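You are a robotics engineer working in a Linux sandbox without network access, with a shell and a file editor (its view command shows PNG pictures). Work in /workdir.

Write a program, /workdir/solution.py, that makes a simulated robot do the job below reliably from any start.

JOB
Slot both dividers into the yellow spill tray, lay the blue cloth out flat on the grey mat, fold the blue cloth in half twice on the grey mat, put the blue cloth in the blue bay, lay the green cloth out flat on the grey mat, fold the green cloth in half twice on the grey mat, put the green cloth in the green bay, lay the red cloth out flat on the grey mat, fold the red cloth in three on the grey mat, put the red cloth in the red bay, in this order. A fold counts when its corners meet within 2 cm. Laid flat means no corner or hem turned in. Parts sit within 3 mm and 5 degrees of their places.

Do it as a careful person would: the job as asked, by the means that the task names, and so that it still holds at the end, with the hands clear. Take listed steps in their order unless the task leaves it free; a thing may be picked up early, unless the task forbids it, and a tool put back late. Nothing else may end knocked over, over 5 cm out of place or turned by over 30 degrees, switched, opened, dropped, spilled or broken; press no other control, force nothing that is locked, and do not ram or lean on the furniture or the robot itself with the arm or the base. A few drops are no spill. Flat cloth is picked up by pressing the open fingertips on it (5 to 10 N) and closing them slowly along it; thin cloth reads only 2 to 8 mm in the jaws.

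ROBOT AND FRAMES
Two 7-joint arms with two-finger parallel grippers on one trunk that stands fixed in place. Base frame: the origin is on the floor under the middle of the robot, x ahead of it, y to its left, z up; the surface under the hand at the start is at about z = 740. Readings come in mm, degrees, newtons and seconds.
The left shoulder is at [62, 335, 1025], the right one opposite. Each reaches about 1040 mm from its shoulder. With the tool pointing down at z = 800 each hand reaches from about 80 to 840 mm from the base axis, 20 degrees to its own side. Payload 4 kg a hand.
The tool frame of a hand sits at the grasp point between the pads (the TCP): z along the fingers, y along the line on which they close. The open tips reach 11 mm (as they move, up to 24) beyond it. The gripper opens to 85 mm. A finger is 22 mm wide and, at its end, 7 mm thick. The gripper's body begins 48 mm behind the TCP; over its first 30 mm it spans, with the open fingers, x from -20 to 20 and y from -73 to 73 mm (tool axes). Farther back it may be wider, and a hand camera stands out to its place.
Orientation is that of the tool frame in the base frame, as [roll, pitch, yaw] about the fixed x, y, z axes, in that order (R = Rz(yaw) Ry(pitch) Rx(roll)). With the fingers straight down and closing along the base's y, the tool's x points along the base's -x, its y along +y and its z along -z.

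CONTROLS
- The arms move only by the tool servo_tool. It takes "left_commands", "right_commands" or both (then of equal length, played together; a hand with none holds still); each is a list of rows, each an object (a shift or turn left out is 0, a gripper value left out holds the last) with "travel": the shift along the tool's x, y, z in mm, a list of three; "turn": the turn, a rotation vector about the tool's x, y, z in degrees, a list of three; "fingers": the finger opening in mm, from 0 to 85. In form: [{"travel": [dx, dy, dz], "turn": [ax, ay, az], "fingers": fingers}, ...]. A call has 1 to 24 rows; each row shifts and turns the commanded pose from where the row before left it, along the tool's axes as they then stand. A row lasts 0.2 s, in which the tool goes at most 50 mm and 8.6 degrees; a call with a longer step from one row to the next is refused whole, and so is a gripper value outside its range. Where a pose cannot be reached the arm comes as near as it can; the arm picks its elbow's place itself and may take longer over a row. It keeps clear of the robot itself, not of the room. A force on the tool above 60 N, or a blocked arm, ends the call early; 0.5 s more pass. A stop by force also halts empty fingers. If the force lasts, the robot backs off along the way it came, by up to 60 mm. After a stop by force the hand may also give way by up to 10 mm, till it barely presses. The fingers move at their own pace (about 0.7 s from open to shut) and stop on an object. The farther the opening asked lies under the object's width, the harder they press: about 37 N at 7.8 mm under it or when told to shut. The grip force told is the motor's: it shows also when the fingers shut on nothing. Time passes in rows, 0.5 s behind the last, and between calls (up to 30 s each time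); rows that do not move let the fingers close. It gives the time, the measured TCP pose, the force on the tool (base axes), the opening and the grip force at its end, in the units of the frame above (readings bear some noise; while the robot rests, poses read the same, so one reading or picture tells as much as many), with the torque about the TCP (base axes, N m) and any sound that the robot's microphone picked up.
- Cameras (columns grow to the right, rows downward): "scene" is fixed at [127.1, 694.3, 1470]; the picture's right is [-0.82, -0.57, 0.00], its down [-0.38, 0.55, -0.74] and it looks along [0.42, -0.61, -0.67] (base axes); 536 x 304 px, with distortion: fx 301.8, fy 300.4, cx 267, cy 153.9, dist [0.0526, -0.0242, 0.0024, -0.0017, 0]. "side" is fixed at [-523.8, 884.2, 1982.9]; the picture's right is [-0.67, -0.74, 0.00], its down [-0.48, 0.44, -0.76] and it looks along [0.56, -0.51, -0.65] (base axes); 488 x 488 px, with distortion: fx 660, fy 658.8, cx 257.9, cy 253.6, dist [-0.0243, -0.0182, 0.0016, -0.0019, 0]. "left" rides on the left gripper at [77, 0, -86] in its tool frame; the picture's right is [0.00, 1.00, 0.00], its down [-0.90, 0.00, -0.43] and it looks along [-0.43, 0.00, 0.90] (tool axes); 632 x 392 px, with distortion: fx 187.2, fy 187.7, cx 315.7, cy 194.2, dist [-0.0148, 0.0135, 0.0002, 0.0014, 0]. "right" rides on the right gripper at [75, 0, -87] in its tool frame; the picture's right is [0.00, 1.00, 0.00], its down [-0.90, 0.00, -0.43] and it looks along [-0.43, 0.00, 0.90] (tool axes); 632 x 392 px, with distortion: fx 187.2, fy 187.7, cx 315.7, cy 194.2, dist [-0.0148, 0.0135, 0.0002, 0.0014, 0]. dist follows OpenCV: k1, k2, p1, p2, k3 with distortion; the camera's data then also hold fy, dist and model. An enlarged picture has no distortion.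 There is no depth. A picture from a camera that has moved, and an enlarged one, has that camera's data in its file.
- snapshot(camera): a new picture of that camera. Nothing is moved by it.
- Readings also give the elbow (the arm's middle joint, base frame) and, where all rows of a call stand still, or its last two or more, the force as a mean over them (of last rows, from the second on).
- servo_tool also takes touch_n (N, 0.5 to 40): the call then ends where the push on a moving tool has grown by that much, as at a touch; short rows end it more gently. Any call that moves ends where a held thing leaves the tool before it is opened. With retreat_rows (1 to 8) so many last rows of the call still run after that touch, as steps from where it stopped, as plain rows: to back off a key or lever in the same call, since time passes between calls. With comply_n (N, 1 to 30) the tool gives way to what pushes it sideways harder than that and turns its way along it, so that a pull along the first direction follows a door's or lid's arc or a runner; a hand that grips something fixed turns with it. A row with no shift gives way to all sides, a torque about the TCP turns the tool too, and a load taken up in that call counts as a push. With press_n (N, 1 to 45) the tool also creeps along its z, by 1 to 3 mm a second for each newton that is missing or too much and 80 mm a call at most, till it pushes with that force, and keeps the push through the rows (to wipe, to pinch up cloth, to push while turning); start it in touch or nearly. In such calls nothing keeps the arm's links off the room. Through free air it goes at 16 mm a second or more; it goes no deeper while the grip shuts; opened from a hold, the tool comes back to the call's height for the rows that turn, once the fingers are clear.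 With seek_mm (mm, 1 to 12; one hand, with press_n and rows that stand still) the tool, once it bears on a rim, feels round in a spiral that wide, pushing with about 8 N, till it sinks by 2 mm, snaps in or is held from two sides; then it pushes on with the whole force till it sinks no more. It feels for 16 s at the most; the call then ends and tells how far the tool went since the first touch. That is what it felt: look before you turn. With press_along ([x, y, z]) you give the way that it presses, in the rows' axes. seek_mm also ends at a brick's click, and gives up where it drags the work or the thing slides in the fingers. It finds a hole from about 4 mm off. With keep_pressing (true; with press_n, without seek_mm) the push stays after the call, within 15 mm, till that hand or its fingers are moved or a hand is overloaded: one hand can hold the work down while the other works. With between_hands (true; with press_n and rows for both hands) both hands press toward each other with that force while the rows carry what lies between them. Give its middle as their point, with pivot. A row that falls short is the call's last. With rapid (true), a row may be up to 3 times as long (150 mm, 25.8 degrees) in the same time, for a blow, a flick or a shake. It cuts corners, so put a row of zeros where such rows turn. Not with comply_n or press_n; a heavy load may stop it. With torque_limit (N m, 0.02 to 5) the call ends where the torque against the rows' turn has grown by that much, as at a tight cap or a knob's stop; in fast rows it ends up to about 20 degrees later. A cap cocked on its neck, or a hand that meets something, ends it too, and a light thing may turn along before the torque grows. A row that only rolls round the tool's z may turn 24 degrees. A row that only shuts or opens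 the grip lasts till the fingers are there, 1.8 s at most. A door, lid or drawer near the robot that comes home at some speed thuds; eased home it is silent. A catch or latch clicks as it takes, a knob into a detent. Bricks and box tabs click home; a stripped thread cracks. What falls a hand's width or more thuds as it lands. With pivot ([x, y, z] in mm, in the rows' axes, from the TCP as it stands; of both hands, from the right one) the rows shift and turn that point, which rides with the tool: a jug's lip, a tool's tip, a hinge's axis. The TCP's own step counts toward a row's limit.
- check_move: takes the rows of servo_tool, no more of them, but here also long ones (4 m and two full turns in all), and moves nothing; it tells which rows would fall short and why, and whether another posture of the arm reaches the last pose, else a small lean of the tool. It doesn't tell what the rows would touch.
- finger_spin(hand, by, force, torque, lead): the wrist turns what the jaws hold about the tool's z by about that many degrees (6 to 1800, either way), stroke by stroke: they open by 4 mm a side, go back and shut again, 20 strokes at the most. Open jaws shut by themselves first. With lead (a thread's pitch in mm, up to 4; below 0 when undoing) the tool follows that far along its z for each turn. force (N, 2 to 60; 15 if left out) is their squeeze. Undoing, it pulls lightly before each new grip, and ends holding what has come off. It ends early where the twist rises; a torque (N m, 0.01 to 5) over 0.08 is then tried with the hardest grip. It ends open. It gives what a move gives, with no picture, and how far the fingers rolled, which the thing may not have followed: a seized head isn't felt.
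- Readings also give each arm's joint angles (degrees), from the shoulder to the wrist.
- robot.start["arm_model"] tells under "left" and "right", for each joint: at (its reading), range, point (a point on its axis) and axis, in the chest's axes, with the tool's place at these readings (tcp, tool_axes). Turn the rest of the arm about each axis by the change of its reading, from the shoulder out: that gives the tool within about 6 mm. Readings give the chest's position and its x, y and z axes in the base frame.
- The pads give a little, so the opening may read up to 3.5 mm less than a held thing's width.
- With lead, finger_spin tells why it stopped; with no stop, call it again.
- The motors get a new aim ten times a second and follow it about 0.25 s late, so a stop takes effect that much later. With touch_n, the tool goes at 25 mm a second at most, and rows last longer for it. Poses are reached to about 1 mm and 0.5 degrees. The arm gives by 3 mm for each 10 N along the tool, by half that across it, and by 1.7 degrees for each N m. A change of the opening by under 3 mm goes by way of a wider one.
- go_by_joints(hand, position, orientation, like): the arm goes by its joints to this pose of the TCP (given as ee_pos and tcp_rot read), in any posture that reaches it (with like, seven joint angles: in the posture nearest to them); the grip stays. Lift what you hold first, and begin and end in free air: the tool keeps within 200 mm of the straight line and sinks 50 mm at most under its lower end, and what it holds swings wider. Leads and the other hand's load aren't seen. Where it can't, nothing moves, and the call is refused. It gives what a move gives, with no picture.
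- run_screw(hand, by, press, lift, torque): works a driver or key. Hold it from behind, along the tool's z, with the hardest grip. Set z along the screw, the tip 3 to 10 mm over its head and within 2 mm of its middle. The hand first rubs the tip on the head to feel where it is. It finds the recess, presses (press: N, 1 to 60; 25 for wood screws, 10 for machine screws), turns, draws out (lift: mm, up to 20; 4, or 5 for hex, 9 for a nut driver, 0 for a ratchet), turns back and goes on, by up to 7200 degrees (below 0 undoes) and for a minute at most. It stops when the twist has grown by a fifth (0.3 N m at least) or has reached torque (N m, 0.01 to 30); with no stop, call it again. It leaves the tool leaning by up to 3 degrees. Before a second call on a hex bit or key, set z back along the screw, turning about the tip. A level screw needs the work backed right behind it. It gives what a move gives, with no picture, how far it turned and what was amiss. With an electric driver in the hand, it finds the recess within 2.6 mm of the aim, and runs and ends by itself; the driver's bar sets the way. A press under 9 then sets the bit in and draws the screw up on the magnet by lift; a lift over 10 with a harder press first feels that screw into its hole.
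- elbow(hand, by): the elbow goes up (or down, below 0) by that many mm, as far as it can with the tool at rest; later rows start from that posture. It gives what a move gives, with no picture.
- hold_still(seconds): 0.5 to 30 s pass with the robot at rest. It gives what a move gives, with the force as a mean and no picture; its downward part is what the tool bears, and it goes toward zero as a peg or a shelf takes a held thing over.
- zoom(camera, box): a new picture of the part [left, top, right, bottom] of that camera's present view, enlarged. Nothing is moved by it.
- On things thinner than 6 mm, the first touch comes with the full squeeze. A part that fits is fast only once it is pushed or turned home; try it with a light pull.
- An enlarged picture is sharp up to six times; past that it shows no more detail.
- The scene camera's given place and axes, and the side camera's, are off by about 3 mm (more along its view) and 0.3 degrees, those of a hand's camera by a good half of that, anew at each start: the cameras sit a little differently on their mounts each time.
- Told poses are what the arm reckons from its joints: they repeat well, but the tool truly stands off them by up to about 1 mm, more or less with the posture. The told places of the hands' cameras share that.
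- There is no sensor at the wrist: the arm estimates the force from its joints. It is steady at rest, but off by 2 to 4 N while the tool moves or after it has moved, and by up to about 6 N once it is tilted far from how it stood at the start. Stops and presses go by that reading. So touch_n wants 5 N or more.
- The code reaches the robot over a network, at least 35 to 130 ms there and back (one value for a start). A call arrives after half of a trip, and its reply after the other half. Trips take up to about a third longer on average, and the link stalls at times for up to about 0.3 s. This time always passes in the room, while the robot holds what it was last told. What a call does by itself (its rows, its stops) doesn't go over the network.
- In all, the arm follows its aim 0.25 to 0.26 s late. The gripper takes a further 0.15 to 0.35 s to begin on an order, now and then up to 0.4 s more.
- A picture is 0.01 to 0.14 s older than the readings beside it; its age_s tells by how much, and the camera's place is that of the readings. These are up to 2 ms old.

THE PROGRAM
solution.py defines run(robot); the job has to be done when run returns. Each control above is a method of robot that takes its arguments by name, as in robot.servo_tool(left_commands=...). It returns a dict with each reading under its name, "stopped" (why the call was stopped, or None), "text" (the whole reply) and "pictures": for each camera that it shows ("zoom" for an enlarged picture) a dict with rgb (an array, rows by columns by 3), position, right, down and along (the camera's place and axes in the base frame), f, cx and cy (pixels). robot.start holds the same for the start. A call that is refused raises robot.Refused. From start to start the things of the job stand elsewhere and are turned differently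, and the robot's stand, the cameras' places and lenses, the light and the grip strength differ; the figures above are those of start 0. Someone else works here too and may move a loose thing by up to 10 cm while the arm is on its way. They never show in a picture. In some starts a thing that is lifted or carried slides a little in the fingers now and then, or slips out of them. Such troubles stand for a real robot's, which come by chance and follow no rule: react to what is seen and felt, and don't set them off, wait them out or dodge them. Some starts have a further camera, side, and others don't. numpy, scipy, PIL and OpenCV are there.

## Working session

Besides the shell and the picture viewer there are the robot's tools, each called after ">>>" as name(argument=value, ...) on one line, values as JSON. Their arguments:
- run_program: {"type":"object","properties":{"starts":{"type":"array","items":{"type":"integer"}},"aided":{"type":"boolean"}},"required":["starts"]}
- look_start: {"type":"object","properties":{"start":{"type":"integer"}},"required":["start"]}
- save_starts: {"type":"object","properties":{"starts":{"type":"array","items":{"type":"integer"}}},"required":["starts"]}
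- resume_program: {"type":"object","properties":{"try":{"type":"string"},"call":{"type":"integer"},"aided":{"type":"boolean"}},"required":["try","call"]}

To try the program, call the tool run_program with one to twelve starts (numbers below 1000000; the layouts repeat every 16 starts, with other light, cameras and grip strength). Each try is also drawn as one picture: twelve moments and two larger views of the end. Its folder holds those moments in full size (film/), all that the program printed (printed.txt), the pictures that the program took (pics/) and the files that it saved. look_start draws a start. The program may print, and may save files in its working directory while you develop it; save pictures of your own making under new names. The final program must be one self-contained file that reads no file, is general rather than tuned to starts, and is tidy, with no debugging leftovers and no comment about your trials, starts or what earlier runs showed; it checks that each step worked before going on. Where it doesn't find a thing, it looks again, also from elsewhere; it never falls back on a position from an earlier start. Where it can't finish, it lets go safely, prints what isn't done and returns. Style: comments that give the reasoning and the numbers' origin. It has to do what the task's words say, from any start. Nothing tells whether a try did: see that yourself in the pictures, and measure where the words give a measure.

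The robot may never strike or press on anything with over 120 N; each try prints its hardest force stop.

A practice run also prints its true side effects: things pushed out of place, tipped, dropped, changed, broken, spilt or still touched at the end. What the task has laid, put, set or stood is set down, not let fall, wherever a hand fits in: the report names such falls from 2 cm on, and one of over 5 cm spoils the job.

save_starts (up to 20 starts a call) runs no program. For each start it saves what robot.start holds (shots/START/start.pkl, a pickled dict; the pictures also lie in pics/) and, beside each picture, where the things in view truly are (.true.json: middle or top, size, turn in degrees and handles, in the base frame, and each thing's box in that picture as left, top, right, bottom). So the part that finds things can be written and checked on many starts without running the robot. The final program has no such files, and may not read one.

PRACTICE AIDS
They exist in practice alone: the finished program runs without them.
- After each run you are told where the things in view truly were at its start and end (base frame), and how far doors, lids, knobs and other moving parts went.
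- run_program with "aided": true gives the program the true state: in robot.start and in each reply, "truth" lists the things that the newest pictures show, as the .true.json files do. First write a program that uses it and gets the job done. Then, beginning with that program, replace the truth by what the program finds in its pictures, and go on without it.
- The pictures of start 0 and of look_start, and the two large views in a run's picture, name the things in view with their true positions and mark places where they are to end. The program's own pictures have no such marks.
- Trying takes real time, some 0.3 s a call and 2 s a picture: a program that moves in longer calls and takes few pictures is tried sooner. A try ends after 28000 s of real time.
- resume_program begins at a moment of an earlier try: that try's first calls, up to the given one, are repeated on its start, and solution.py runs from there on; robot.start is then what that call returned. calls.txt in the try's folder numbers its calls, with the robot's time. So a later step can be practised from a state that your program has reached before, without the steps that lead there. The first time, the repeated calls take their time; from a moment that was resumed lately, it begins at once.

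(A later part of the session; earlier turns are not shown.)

View /tmp/m.png

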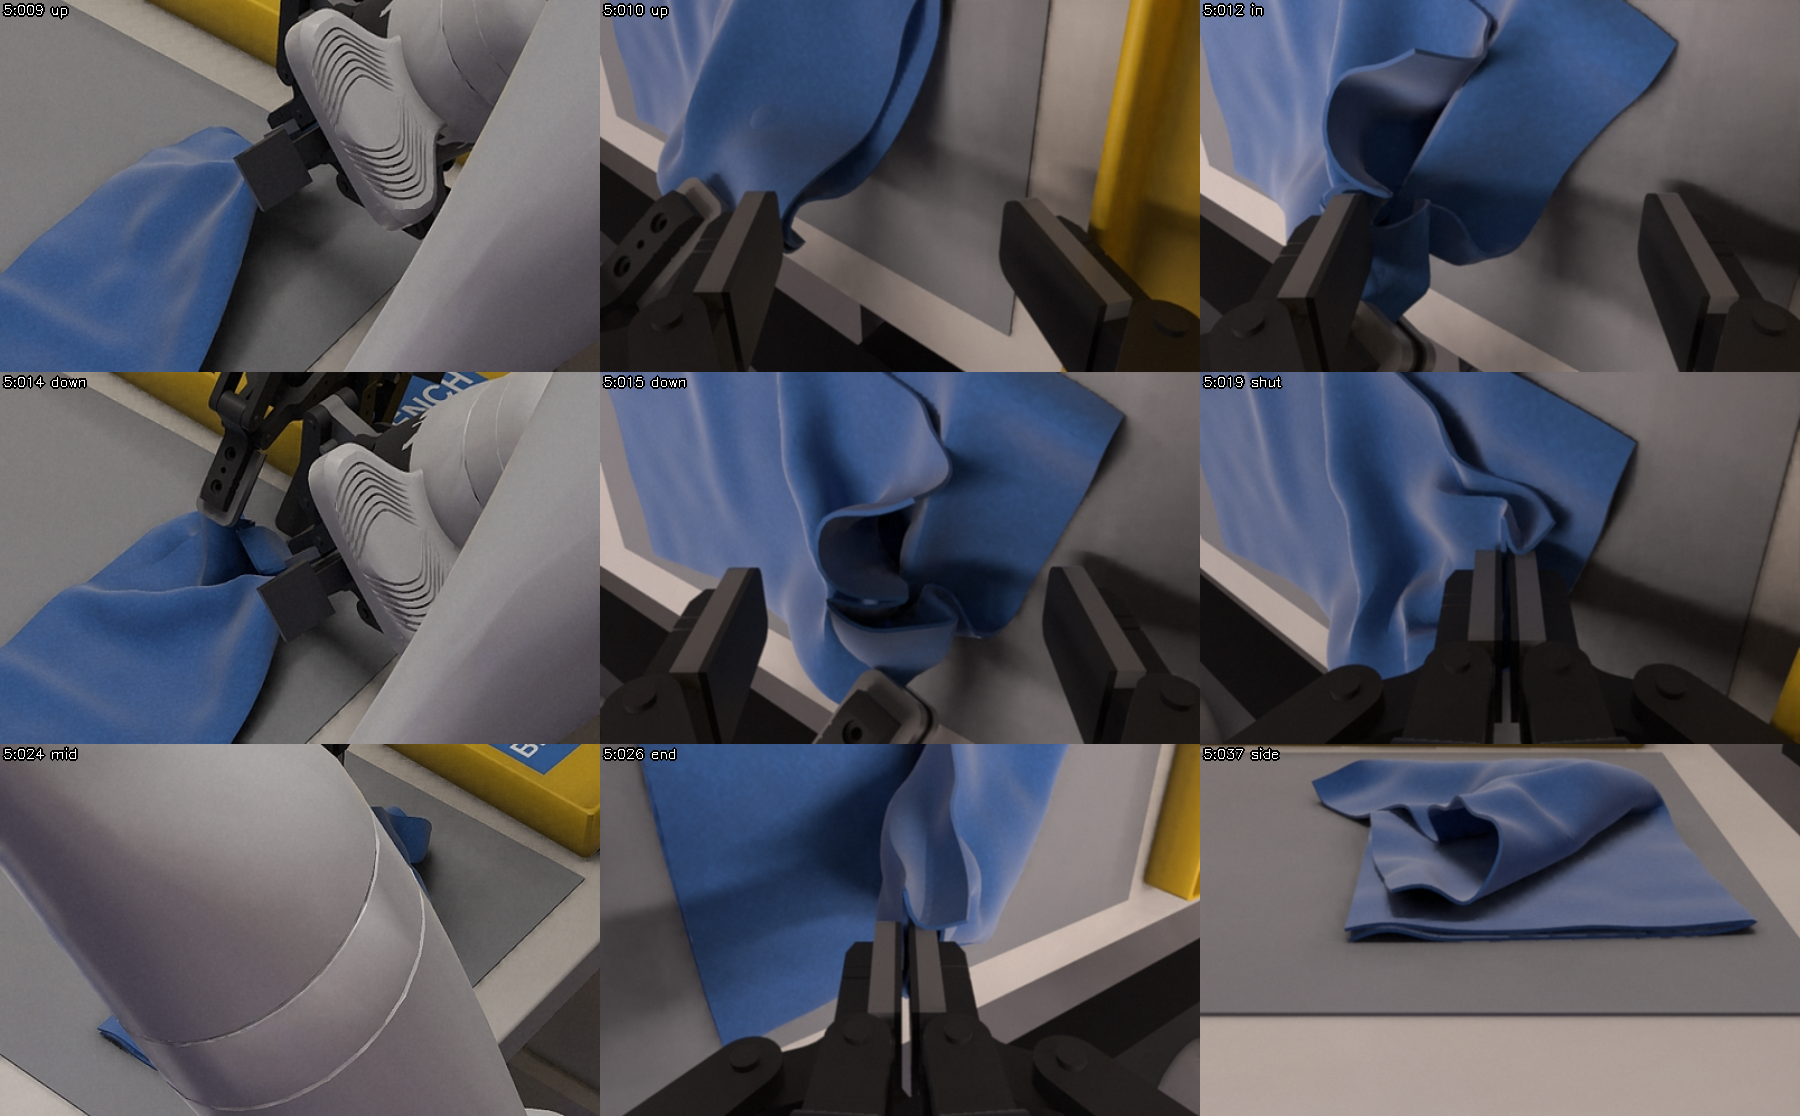

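```bash
cd /workdir; sed -n '/def turn_over/,/def fold_in_three/p' dev/old8_d_cloth.py; grep -n "^P = " -A4 dev/old8_d_cloth.py; grep -n "def iron" -A32 dev/old8_d_cloth.py; sed -n 254,275p dev/d_cloth.py
```

```text
    def turn_over(self, shape, side, layers):
        """Take the single hem that faces `side` over to the opposite edge, as one turns a page."""
        a, b, c, d = shape.edge(side)
        e, to_e = unit(b - a), unit(c - d)
        swing, reach, ahead = wrap(heading(to_e) - heading(e)), norm(c + d - a - b) / 2, normal(to_e)
        jobs = []
        for sign in (-1, 1):
            offset = sign * (norm(b - a) / 2 - 14)
            # Of two layers, a leaning finger lets the lower hem slip through; at the crease that does no harm.
            loose = layers == 4 and offset * e @ X > 0
            grip = hem_grip((a + b) / 2 + offset * e, normal(e), True, P['bite2'] if layers == 4 else None, 3 if loose else 0.5)
            target = (c + d) / 2 + offset * to_e + P['over'] * ahead
            grip.gaps = 0.5, 12
            track = [(grip.point + share * (target - 2 * PLEAT * ahead - grip.point), z, swing * share)
                     for share, z in ((0.08, 30), (0.5, P['apex'] * reach / 2), (0.9, 30))]
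            jobs.append((grip, track + self.ironing(target, ahead, swing, layers)))
        plan = self.plan([(0, dict(zip(order, jobs)), None) for order in (HANDS, HANDS[::-1])])
        if plan is None or not self.pinch(plan[0]):
            return False
        self.carry(plan[0], 25, 1, 5)
        self.iron(plan[0], ahead)
        self.place = (c + d) / 2 - reach / 4 * ahead
        return True

    def fold_in_three(self, shape):
5:P = dict(tol=14., tries=1, short3=0., stow_bite=38., bite=30., tilt=3., force=7., apex=0.75, slant=50., lay_slant=15., fold_slant=35., slack=8.,
6-         open=26., sweep=20., arc=(62., 62.), tip=12., halve_side=20., brush=75., brush2=50., inset=5., lean=24, two=3.3, push=15., ops=14,
7-         iron_lay=True, shut=10., over=6., bite2=32., lift=3., part=102., side2=14.)
8-
9-PLEAT = 16.  # So much cloth goes into each side of a pleat in the jaws.
188:    def ironing(hem, ahead, swing, layers):
189-        return [(hem - s * ahead, 1.7 * layers + z, swing) for s, z in ((32, 3), (36, 28), (64, 28), (64, P['lift']), (16, P['lift']))]
190-
191:    def iron(self, jobs, ahead):
192-        rig = self.rig
193-        rig.set_fingers(jobs, 25)
194-        self.carry(jobs, 25, -4, -1)
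195-        self.carry(jobs, 8, -1)
196-        self.work_jaws(jobs, {h: 25 for h in jobs}, P['shut'], {h: -ahead * (25 - P['shut']) / 2 for h in jobs}, 5)
197-        rig.move({h: (rig.pos(h) + 60 * UP, None) for h in jobs}, step=25)
198-
199-    def withdraw(self, jobs, opening=14):
200-        """Open a little and draw the fingers back along themselves, then up."""
201-        rig = self.rig
202-        rig.set_fingers(jobs, opening)
203-        rig.move({h: [(rig.pos(h) - 28 * rig.rot(h)[:, 2] + z * UP, None) for z in (0, 60)] for h in jobs}, step=25)
204-
205-    # -- laying out
206-
207-    def drag_out(self, grip):
208-        """Lift the cloth by a corner till it hangs free, and trail it across the mat."""
209-        x, choices = np.clip(self.mat[0], 400, 450), []
210-        for turned, (hand, side) in itertools.product((0, 30, -30, 60, -60), (('left', 1), ('right', -1))):
211-            grip_ = pleat(grip.point, along(heading(grip.inward) + turned))
212-            swing = wrap(90 - heading(grip_.inward), 180)
213-            path = ((330, norm(self.size)), (30, 90), (-100, 8)) if side > 0 else ((-150, norm(self.size) + 10), (90, 100), (220, 8))
214-            track = [(grip.point, 150, 0)] + [(vec(x, self.mat[1] + y), z, swing) for y, z in path]
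215-            choices.append((abs(turned) / 2 + 40 * (side < 0), {hand: (grip_, track)}, -side * Y))
216-        plan = self.plan(choices)
217-        if plan and self.pinch(plan[0]):
218-            self.carry(plan[0], 45)
219-            self.withdraw(plan[0], 36)
220-            self.place, self.ahead = self.mat + 60 * Y, plan[1]
221-        return plan is not None
222-
223-    def stretch(self, jobs, most):
            self.carry(jobs, 42, 1, 4)
            if not hem:
                more = self.stretch(jobs, min(spacing + 110, norm(self.size))) - spacing
                # The hand on the tray's side keeps clear of it.
                shift = max(more - 30, 0) / 2 * Y * abs(onward[1])
                jobs = {h: (grip, [(pos + vec(side * more * onward + shift, 0), rot) for pos, rot in poses])
                        for side, (h, (grip, poses)) in zip((-0.5, 0.5), jobs.items())}
            self.carry(jobs, 42, 4, 8)
            self.withdraw(jobs, 36) if crosswise else self.set_down(jobs)
            self.place = self.mat
        return plan is not None

    def hem_length(self, length):
        return self.size[np.abs(self.size - length).argmin()]

    def offers(self, shape, top_only):
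        """The ways to take hold that the outline offers, best first: (merit, grips, spacing, hem). With
        top_only both fingers stand on the cloth, so that a hem is parted from what lies under it."""
        found, count = [], len(shape.outline)

        def grip_at(index):
            edge, inward = shape.outline[index % count], shape.inward[index % count]
```

```bash
cd /workdir; cat dev/a_core.py dev/c_room.py
```

```text
import itertools
import math

import numpy as np
import cv2
from scipy import ndimage, optimize
from scipy.spatial.transform import Rotation

HANDS = ('left', 'right')
X, Y, UP = np.array([1., 0.]), np.array([0., 1.]), np.array([0., 0., 1.])
TABLE = 740.
MAT, MAT_TOP = np.array([300., 330.]), TABLE + 1
TRAY, FLOOR, RIM = np.array([346., 308.]), TABLE + 4, TABLE + 34
THICK, HIGH = 4., 40.
CLOTHS = {'blue': (260, 260), 'green': (260, 260), 'red': (260, 300)}
TIP = 24.  # The shut fingertips end this far beyond the TCP.


class Trouble(Exception):
    """A step has failed; the text tells which."""


# ---------------------------------------------------------------- geometry

def vec(*parts):
    return np.concatenate([np.atleast_1d(p) for p in parts], dtype=float)


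def unit(v):
    return np.asarray(v, float) / max(norm(v), 1e-9)


def norm(v):
    return math.hypot(*v)


def heading(v):
    return math.degrees(math.atan2(v[1], v[0]))


def along(degrees):
    return np.array([math.cos(math.radians(degrees)), math.sin(math.radians(degrees))])


def normal(v):
    return np.array([-v[1], v[0]], float)


def arc(cosine):
    return math.degrees(math.acos(min(max(cosine, -1), 1)))


def wrap(degrees, period=360.):
    return (degrees + period / 2) % period - period / 2


def turn_about(axis, degrees):
    return cv2.Rodrigues(unit(axis) * np.radians(degrees))[0]


def tipped(lean, toward):
    """The turn that tips downward fingers by `lean` degrees toward the heading `toward`."""
    return turn_about((*along(toward - 90), 0), lean)


def hand_down(camera_side, lean=0., toward=0.):
    """Fingers down, with the hand camera (the tool's x) on the side of the given heading."""
    return tipped(lean, toward) @ turn_about(UP, camera_side) @ np.diag([1., -1., -1.])


def ring(centre, radius, z):
    return np.array([vec(centre[:2] + radius * along(a), z) for a in range(0, 360, 15)])


# ---------------------------------------------------------------- cameras

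def project(pic, points):
    """Pixels of base-frame points; points behind the camera land far outside the picture."""
    d = np.asarray(points, float) - pic['position']
    depth = np.maximum(d @ pic['along'], 1e-3)
    x, y = np.clip(d @ pic['right'] / depth, -3, 3), np.clip(d @ pic['down'] / depth, -3, 3)
    if pic.get('dist') is not None:
        k1, k2, p1, p2, k3 = pic['dist']
        r2 = x * x + y * y
        gain = 1 + np.minimum(r2, 4) * (k1 + np.minimum(r2, 4) * (k2 + np.minimum(r2, 4) * k3))
        x, y = (x * gain + 2 * p1 * x * y + p2 * (r2 + 2 * x * x),
                y * gain + p1 * (r2 + 2 * y * y) + 2 * p2 * x * y)
    return np.stack([pic['f'] * x + pic['cx'], pic.get('fy', pic['f']) * y + pic['cy']], -1)


def sample(pic, points, image=None):
    """The picture's values at base-frame points (a grid of them), and which of them are in view."""
    image = pic['rgb'] if image is None else image
    uv = project(pic, points).astype(np.float32)
    seen = (uv[..., 0] >= 0) & (uv[..., 0] <= image.shape[1] - 1) & (uv[..., 1] >= 0) & (uv[..., 1] <= image.shape[0] - 1)
    return cv2.remap(image, uv[..., 0], uv[..., 1], cv2.INTER_LINEAR, borderMode=cv2.BORDER_REPLICATE), seen


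class Plan:
    """A picture redrawn as a map of the level plane at height z: columns along x, rows along y."""

    def __init__(self, pic, low, high, z, cell):
        self.pic, self.low, self.z, self.cell = pic, vec(low), z, cell
        x, y = np.meshgrid(np.arange(low[0], high[0], cell), np.arange(low[1], high[1], cell))
        self.xy = np.stack([x, y], -1)
        self.rgb, self.seen = sample(pic, np.dstack([x, y, np.full_like(x, z)]))

    def map(self, image):
        """An image that was made from the picture, redrawn likewise."""
        return sample(self.pic, np.dstack([self.xy, np.full(self.seen.shape, self.z)]), image)[0]

    def to_mm(self, pixels):
        return self.low + np.asarray(pixels, float) * self.cell

    def to_px(self, points):
        return (np.asarray(points, float)[..., :2] - self.low) / self.cell


# ---------------------------------------------------------------- arms

class Chain:
    """An arm with its elbow straight up, by the lengths in robot.start, to choose poses that it reaches with ease."""

    def __init__(self, start, hand):
        model = start['arm_model'][hand]
        points, axes, tcp = np.array(model['point']), np.array(model['axis']), vec(model['tcp'])
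        self.shoulder = vec(points[0][:2], points[1][2]) + start['chest position']
        links = np.diff([points[1], points[3], points[5], tcp], axis=0)
        self.lengths = np.linalg.norm(links, axis=1)
        # The two arms count their rolling joints in opposite senses.
        self.senses = np.sign([axes[0][2], 1, 1, 1, axes[4] @ links[1], 1, axes[6] @ links[2]])

    def posture(self, pos, rot):
        """(joint angles, elbow, wrist) at a pose, or None if it is out of easy reach."""
        upper, fore, hand = self.lengths
        wrist = pos - hand * rot[:, 2]
        span = wrist - self.shoulder
        bend = arc((span @ span - upper ** 2 - fore ** 2) / (2 * upper * fore))
        lift = heading((span[2], norm(span[:2]))) - heading(upper * X + fore * along(bend))
        (x, y), (c, s) = along(heading(span)), along(lift + bend)
        rest = np.array([[c * x, c * y, -s], [-y, x, 0], [s * x, s * y, c]]) @ rot * (-1, -1, 1)
        joints = self.senses * (heading(span), lift, 0, bend, heading(rest[:, 2]), arc(rest[2, 2]), heading((-rest[2, 0], rest[2, 1])))
        # Some ten degrees inside the ranges, and clear of a straight elbow or wrist, where the arm swings about.
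        if 20 < joints[3] < 138 and abs(joints[4]) < 120 and 16 < joints[5] < 110 and abs(joints[6]) < 155:
            return joints, self.shoulder + upper * along(lift)[[1, 1, 0]] * (x, y, 1), wrist
        return None

    @staticmethod
    def body(pose, posture):
        """The forearm, hand and camera, as spheres (x, y, z, radius)."""
        (pos, rot), (_, elbow, wrist) = pose, posture
        links = np.vstack([np.linspace(elbow, wrist, 6), np.linspace(wrist, pos - 142 * rot[:, 2], 4)])
        hand = np.array([[0, 0, 5, 18], [0, 30, -40, 24], [0, -30, -40, 24], [0, 0, -90, 42], [76, 25, -100, 28], [76, -25, -100, 28]])
        return np.vstack([np.c_[links, np.full(len(links), 50)], np.c_[pos + hand[:, :3] @ rot.T, hand[:, 3]]])


def clearance(a, b):
    return float((np.linalg.norm(a[:, None, :3] - b[:, :3], axis=2) - a[:, 3:] - b[:, 3]).min())


class Rig:
    """The robot, moved by poses in the base frame."""

    def __init__(self, robot):
        self.robot, self.reply = robot, robot.start
        self.chain = {h: Chain(robot.start, h) for h in HANDS}
        self.mount = {}
        self.trim = {h: np.zeros(3) for h in HANDS}  # How far each camera truly sits from its told place, in tool axes.
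        for h in HANDS:
            pic, rot = robot.start['pictures'][h], self.rot(h)
            self.mount[h] = dict(pic, position=rot.T @ (pic['position'] - self.pos(h)),
                                 **{k: rot.T @ pic[k] for k in ('right', 'down', 'along')})

    def call(self, control, **arguments):
        reply = getattr(self.robot, control)(**arguments)
        if 'left_ee_pos' in reply:
            self.reply = reply
        return reply

    def pos(self, hand):
        return vec(self.reply[hand + '_ee_pos'])

    def rot(self, hand):
        return Rotation.from_euler('xyz', self.reply[hand + '_tcp_rot'], degrees=True).as_matrix()

    def gap(self, hand):
        return self.reply[hand + '_finger_gap']

    def force(self, hand):
        return vec(self.reply[hand + '_contact_force'])

    def outward(self, hand, point):
        """Heading from the shoulder to the point. With the camera on that side the wrist roll is mid-range."""
        return heading(point[:2] - self.chain[hand].shoulder[:2])

    def reaches(self, hand, pos, rot):
        return self.chain[hand].posture(pos, rot) is not None

    def reset_posture(self, hand, pos, rot):
        try:
            self.call('go_by_joints', hand=hand, position=pos.tolist(), like=self.chain[hand].posture(pos, rot)[0].tolist(),
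                      orientation=Rotation.from_matrix(rot).as_euler('xyz', degrees=True).tolist())
        except self.robot.Refused:
            self.move({hand: (pos, rot)})

    def tilt_and_spin(self, hand, pos, rot):
        """An orientation as a tilt of the fingers and a spin about the vertical. The spin is counted
        round the middle of the wrist's range, so that a turn never passes the wrist's end stop."""
        axis = vec(-normal(rot[:, 2]), 0)
        tilt = unit(axis) * np.arctan2(norm(axis), -rot[2, 2])
        spin = heading(rot[:, 0] @ cv2.Rodrigues(tilt)[0])
        middle = self.outward(hand, pos - 300 * rot[:, 2])
        return vec(tilt, middle + wrap(spin - middle))

    def move(self, ways, step=48., fingers=None, **options):
        """Move one hand or both together through lists of poses (position, orientation; None keeps
        it), at most `step` mm a row. Returns why the move was stopped, or None."""
        ways = {h: w if isinstance(w, list) else [w] for h, w in ways.items()}
        states = {h: [vec(self.pos(h), self.tilt_and_spin(h, self.pos(h), self.rot(h)))] for h in ways}
        for k in range(max(len(w) for w in ways.values())):
            goals, count = {}, 1
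            for h, way in ways.items():
                pos, rot = way[min(k, len(way) - 1)]
                last = states[h][-1]
                goals[h] = vec(last[:3] if pos is None else pos,
                               last[3:] if rot is None else self.tilt_and_spin(h, last[:3] if pos is None else pos, rot))
                change = goals[h] - last
                # A row may turn 8.6 degrees.
                turn = np.hypot(np.degrees(norm(change[3:6])), change[6])
                count = max(count, int(np.ceil(norm(change[:3]) / step - 1e-6)), int(np.ceil(turn / 8.)))
            for h in ways:
                states[h] += list(np.linspace(states[h][-1], goals[h], count + 1)[1:])
        rows = {}
        for h, track in states.items():
            rots = [Rotation.from_rotvec(s[3:6]).as_matrix() @ hand_down(s[6]) for s in track]
            rows[h] = [{'travel': (r0.T @ (s1 - s0)[:3]).tolist(),
                        'turn': Rotation.from_matrix(r0.T @ r1).as_rotvec(degrees=True).tolist()}
                       for s0, s1, r0, r1 in zip(track, track[1:], rots, rots[1:])]
            opening = fingers.get(h) if isinstance(fingers, dict) else fingers
            if opening is not None:
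                rows[h][0]['fingers'] = float(opening)
        return self.play(rows, **options)

    def follow(self, ways, step):
        """Like move, but after a stop the hands go on from the leg on which they stand."""
        for _ in range(3):
            hand = next(iter(ways))
            points = np.array([self.pos(hand)] + [pos for pos, _ in ways[hand]])
            stopped = self.move(ways, step)
            if not stopped or 'arm on' in stopped:
                return
            detours = (np.linalg.norm(points[:-1] - self.pos(hand), axis=1) + np.linalg.norm(points[1:] - self.pos(hand), axis=1)
                       - np.linalg.norm(np.diff(points, axis=0), axis=1))
            ways = {h: way[int(detours.argmin()):] for h, way in ways.items()}

    def play(self, rows, **options):
        for first in range(0, len(next(iter(rows.values()))), 24):
            self.call('servo_tool', **{h + '_commands': r[first:first + 24] for h, r in rows.items()}, **options)
            if self.reply['stopped']:
                return self.reply['stopped']
        return None

    def set_fingers(self, hands, *openings, **options):
        return self.play({h: [{'fingers': float(w)} for w in openings] for h in hands}, **options)

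    def camera(self, hand, pos=None, rot=None):
        """The hand camera's data with the tool at the given pose, or as it stands."""
        pos, rot = (self.pos(hand), self.rot(hand)) if pos is None else (pos, rot)
        mount = self.mount[hand]
        return dict(mount, position=pos + rot @ mount['position'], **{k: rot @ mount[k] for k in ('right', 'down', 'along')})

    def wide_view(self, hand):
        """The part of the hand camera's picture that lies above the fingers."""
        pic = self.call('snapshot', camera=hand)['pictures'][hand]
        return dict(pic, rgb=pic['rgb'][:int(pic['cy']) + 8])

    def close_up(self, hand, points):
        """An enlarged picture of the hand's camera that takes in the points."""
        cam = self.camera(hand)
        size = vec(cam['rgb'].shape[1::-1])
        uv = project(cam, points)
        # An enlargement is sharp up to six times.
        half = np.minimum(np.maximum(np.ptp(uv, axis=0), size / 6), size) / 2
        middle = np.clip((uv.min(0) + uv.max(0)) / 2, half, size - half)
        box = np.round(vec(middle - half, middle + half)).astype(int).tolist()
        pic = self.call('zoom', camera=hand, box=box)['pictures']['zoom']
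        return dict(pic, position=pic['position'] + self.rot(hand) @ self.trim[hand])

    def view_pose(self, hand, point, distance, camera_side=None):
        """A pose that shows the point clear of the fingers, as nearly from above as the reach allows."""
        out = self.outward(hand, point)
        for lean in (0, 8, 16, 24, 32, 40, 48):
            rot = hand_down(out if camera_side is None else camera_side, lean, out)
            # Above the fingers the picture spans from 0.37 ahead of the tool's z to 0.59 behind it, per unit of distance.
            pos = point - rot @ (distance * unit([-0.11, 0, 1]) + self.mount[hand]['position'])
            if self.reaches(hand, pos, rot):
                return pos, rot
        raise Trouble('no view of a thing at %s' % np.round(point))

    def side_view(self, hand, point, toward, elevation, distance):
        """A pose that shows the point from the side, looking along the heading `toward`."""
        sight = vec(np.cos(np.radians(elevation)) * along(toward), -np.sin(np.radians(elevation)))
        for side, lean in ((toward, 95), (toward, 85), (toward, 75), (toward + 180, 60), (toward + 180, 70)):
            rot = hand_down(side, lean - elevation, toward)
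            pos = point - distance * sight - rot @ self.mount[hand]['position']
            if self.reaches(hand, pos, rot):
                return pos, rot
        raise Trouble('no view of a thing at %s' % np.round(point))


# ---------------------------------------------------------------- the workplace

class Room:
    """Where the mat, the tray and its bays are, and how the hands go about above them."""

    def __init__(self, rig):
        self.rig = rig
        self.mat = self.tray = None
        self.labels = {}

    # -- going about

    def park(self, hand):
        """Beside the mat, out of the other hand's way and view."""
        middle = 0 if self.mat is None else self.mat[1]
        return vec(420, middle + (340 if hand == 'left' else -380), TABLE + 220), hand_down(0)

    def travel(self, poses, fingers=None):
        """Go to the poses through free air; a hand with none is parked."""
        rig = self.rig
        poses = {h: poses.get(h) or self.park(h) for h in HANDS}
        ways = {h: [pose] for h, pose in poses.items()}
        # From a straight or overturned wrist, the elbow would swing far out on the way.
        for h in HANDS:
            if rig.reply[h + '_joint angles'][5] < 8:
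                rig.move({h: (vec(rig.pos(h)[:2], max(rig.pos(h)[2], TABLE + 180)), None)})
                rig.reset_posture(h, *self.park(h))
        # Hands that are close together part before they turn, and turn before they come together.
        for end in ({h: (rig.pos(h), rig.rot(h)) for h in HANDS}, poses):
            between = (end['left'][0] - end['right'][0])[:2]
            if norm(between) < 200:
                for h, side in zip(HANDS, (1, -1)):
                    pos, rot = end[h]
                    places = [pos + vec(side * (a * unit(between) + b * Y), 20) for a, b in ((50, 50), (25, 70), (0, 70), (0, 0))]
                    ways[h].insert(-1, (next((p for p in places if rig.reaches(h, p, rot)), pos), rot))
        return rig.move(ways, fingers=fingers)

    def present(self, hand, pose):
        """Bring the hand's camera to a view. The elbows wander as the arms work, and are put back up here."""
        poses = {h: pose if h == hand else self.park(h) for h in HANDS}
        self.travel(poses)
        for h in HANDS:
            if abs(self.rig.reply[h + '_joint angles'][2]) > 25:
                self.rig.reset_posture(h, *poses[h])

    def approach(self, poses, fingers):
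        """Come down on the poses from above. Tells whether the hands got there."""
        rig = self.rig
        self.travel({h: (vec(pos[:2], max(pos[2], TABLE + 96)), rot) for h, (pos, rot) in poses.items()}, fingers)
        if any(norm((rig.pos(h) - pos)[:2]) > 8 for h, (pos, _) in poses.items()):
            return False
        rig.move(poses)
        return all(norm((rig.pos(h) - pos)[:2]) < 8 for h, (pos, _) in poses.items())

    # -- looking about

    def search(self, spot, near):
        """What spot(picture) finds in the wide views over the table, beginning at `near`; one by one."""
        views = [vec(x, y) for x in (420, 600, 790) for y in (-250, 230)]
        for point in [vec(near)] + sorted(views, key=lambda p: norm(p - near)):
            hand = 'left' if point[1] > -60 else 'right'
            try:
                self.present(hand, self.rig.view_pose(hand, vec(point, TABLE), 450, 0))
            except Trouble:
                continue
            found = spot(self.rig.wide_view(hand))
            if found is not None:
                yield found

    def view_mat(self, place, side):
        self.present('left', self.rig.view_pose('left', vec(place[:2], MAT_TOP), 400, side))
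        return spot_mat(self.rig.close_up('left', ring(place, 215, MAT_TOP)))

    def find_mat(self):
        """Two opposite views give the mat's true place, and so the error of the camera that is to measure the cloths."""
        rig = self.rig
        for place in self.search(spot_mat, vec(self.tray[0], self.tray[1] + TRAY[1])):
            first, second = (self.view_mat(place, rig.outward('left', place) + side) for side in (-90, 90))
            if first is not None and second is not None and norm(first - second) < 20:
                self.mat = (first + second)[:2] / 2
                rig.trim['left'] = rig.rot('left').T @ (vec(self.mat, MAT_TOP) - second)
                return
        raise Trouble('the mat is not to be seen')

    def view_tray(self, place, side):
        """A picture of the whole tray from above, and the tray's place by it (None if it isn't there)."""
        rig = self.rig
        self.present('right', rig.view_pose('right', vec(place[:2], RIM), 360, side))
        pic = rig.close_up('right', block(place, vec(TRAY + 24, 0), RIM))
        guess = spot_tray(pic)
        place, share = fit_tray(pic, place if guess is None else guess)
        return pic, place[:3] if share > 0.7 else None

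    def find_tray(self):
        """The camera sits a mm or two off its told place, which cancels between two opposite views.
        Returns the last picture and the tray's place as that shows it."""
        known = [] if self.tray is None else [self.tray]
        for place in itertools.chain(known, self.search(spot_tray, known[0][:2] if known else vec(450, -250))):
            first = self.view_tray(place, -90)[1]
            if first is not None:
                pic, second = self.view_tray(first, 90)
                if second is not None and norm(first - second) < 12:
                    self.tray = (first + second) / 2
                    return pic, second
        raise Trouble('the tray is not to be seen')

    def read_labels(self, pic, seen):
        """Each bay has a label of its colour in its middle."""
        plan = Plan(pic, seen[:2] - TRAY / 2, seen[:2] + TRAY / 2, FLOOR, 1.)
        for colour in CLOTHS:
            points = largest_patch(plan, ndimage.binary_fill_holes(plan.map(colour_strength(pic['rgb'], colour)) > 0.42), 1000)
            if points is None:
                raise Trouble('the %s bay is not to be seen' % colour)
            self.labels[colour] = (points.mean(0) - seen[:2]) @ turn_about(UP, seen[2])[:2, :2]

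    def in_tray(self, offset, tray=None):
        tray = self.tray if tray is None else tray
        return tray[:2] + turn_about(UP, tray[2])[:2, :2] @ offset

    def over_tray(self, xy):
        return (np.abs((xy - self.tray[:2]) @ turn_about(UP, self.tray[2])[:2, :2]) < TRAY / 2 + 4).all(-1)

    def survey(self):
        for h in HANDS:
            self.rig.reset_posture(h, *self.park(h))
        self.read_labels(*self.find_tray())
        self.find_mat()
```

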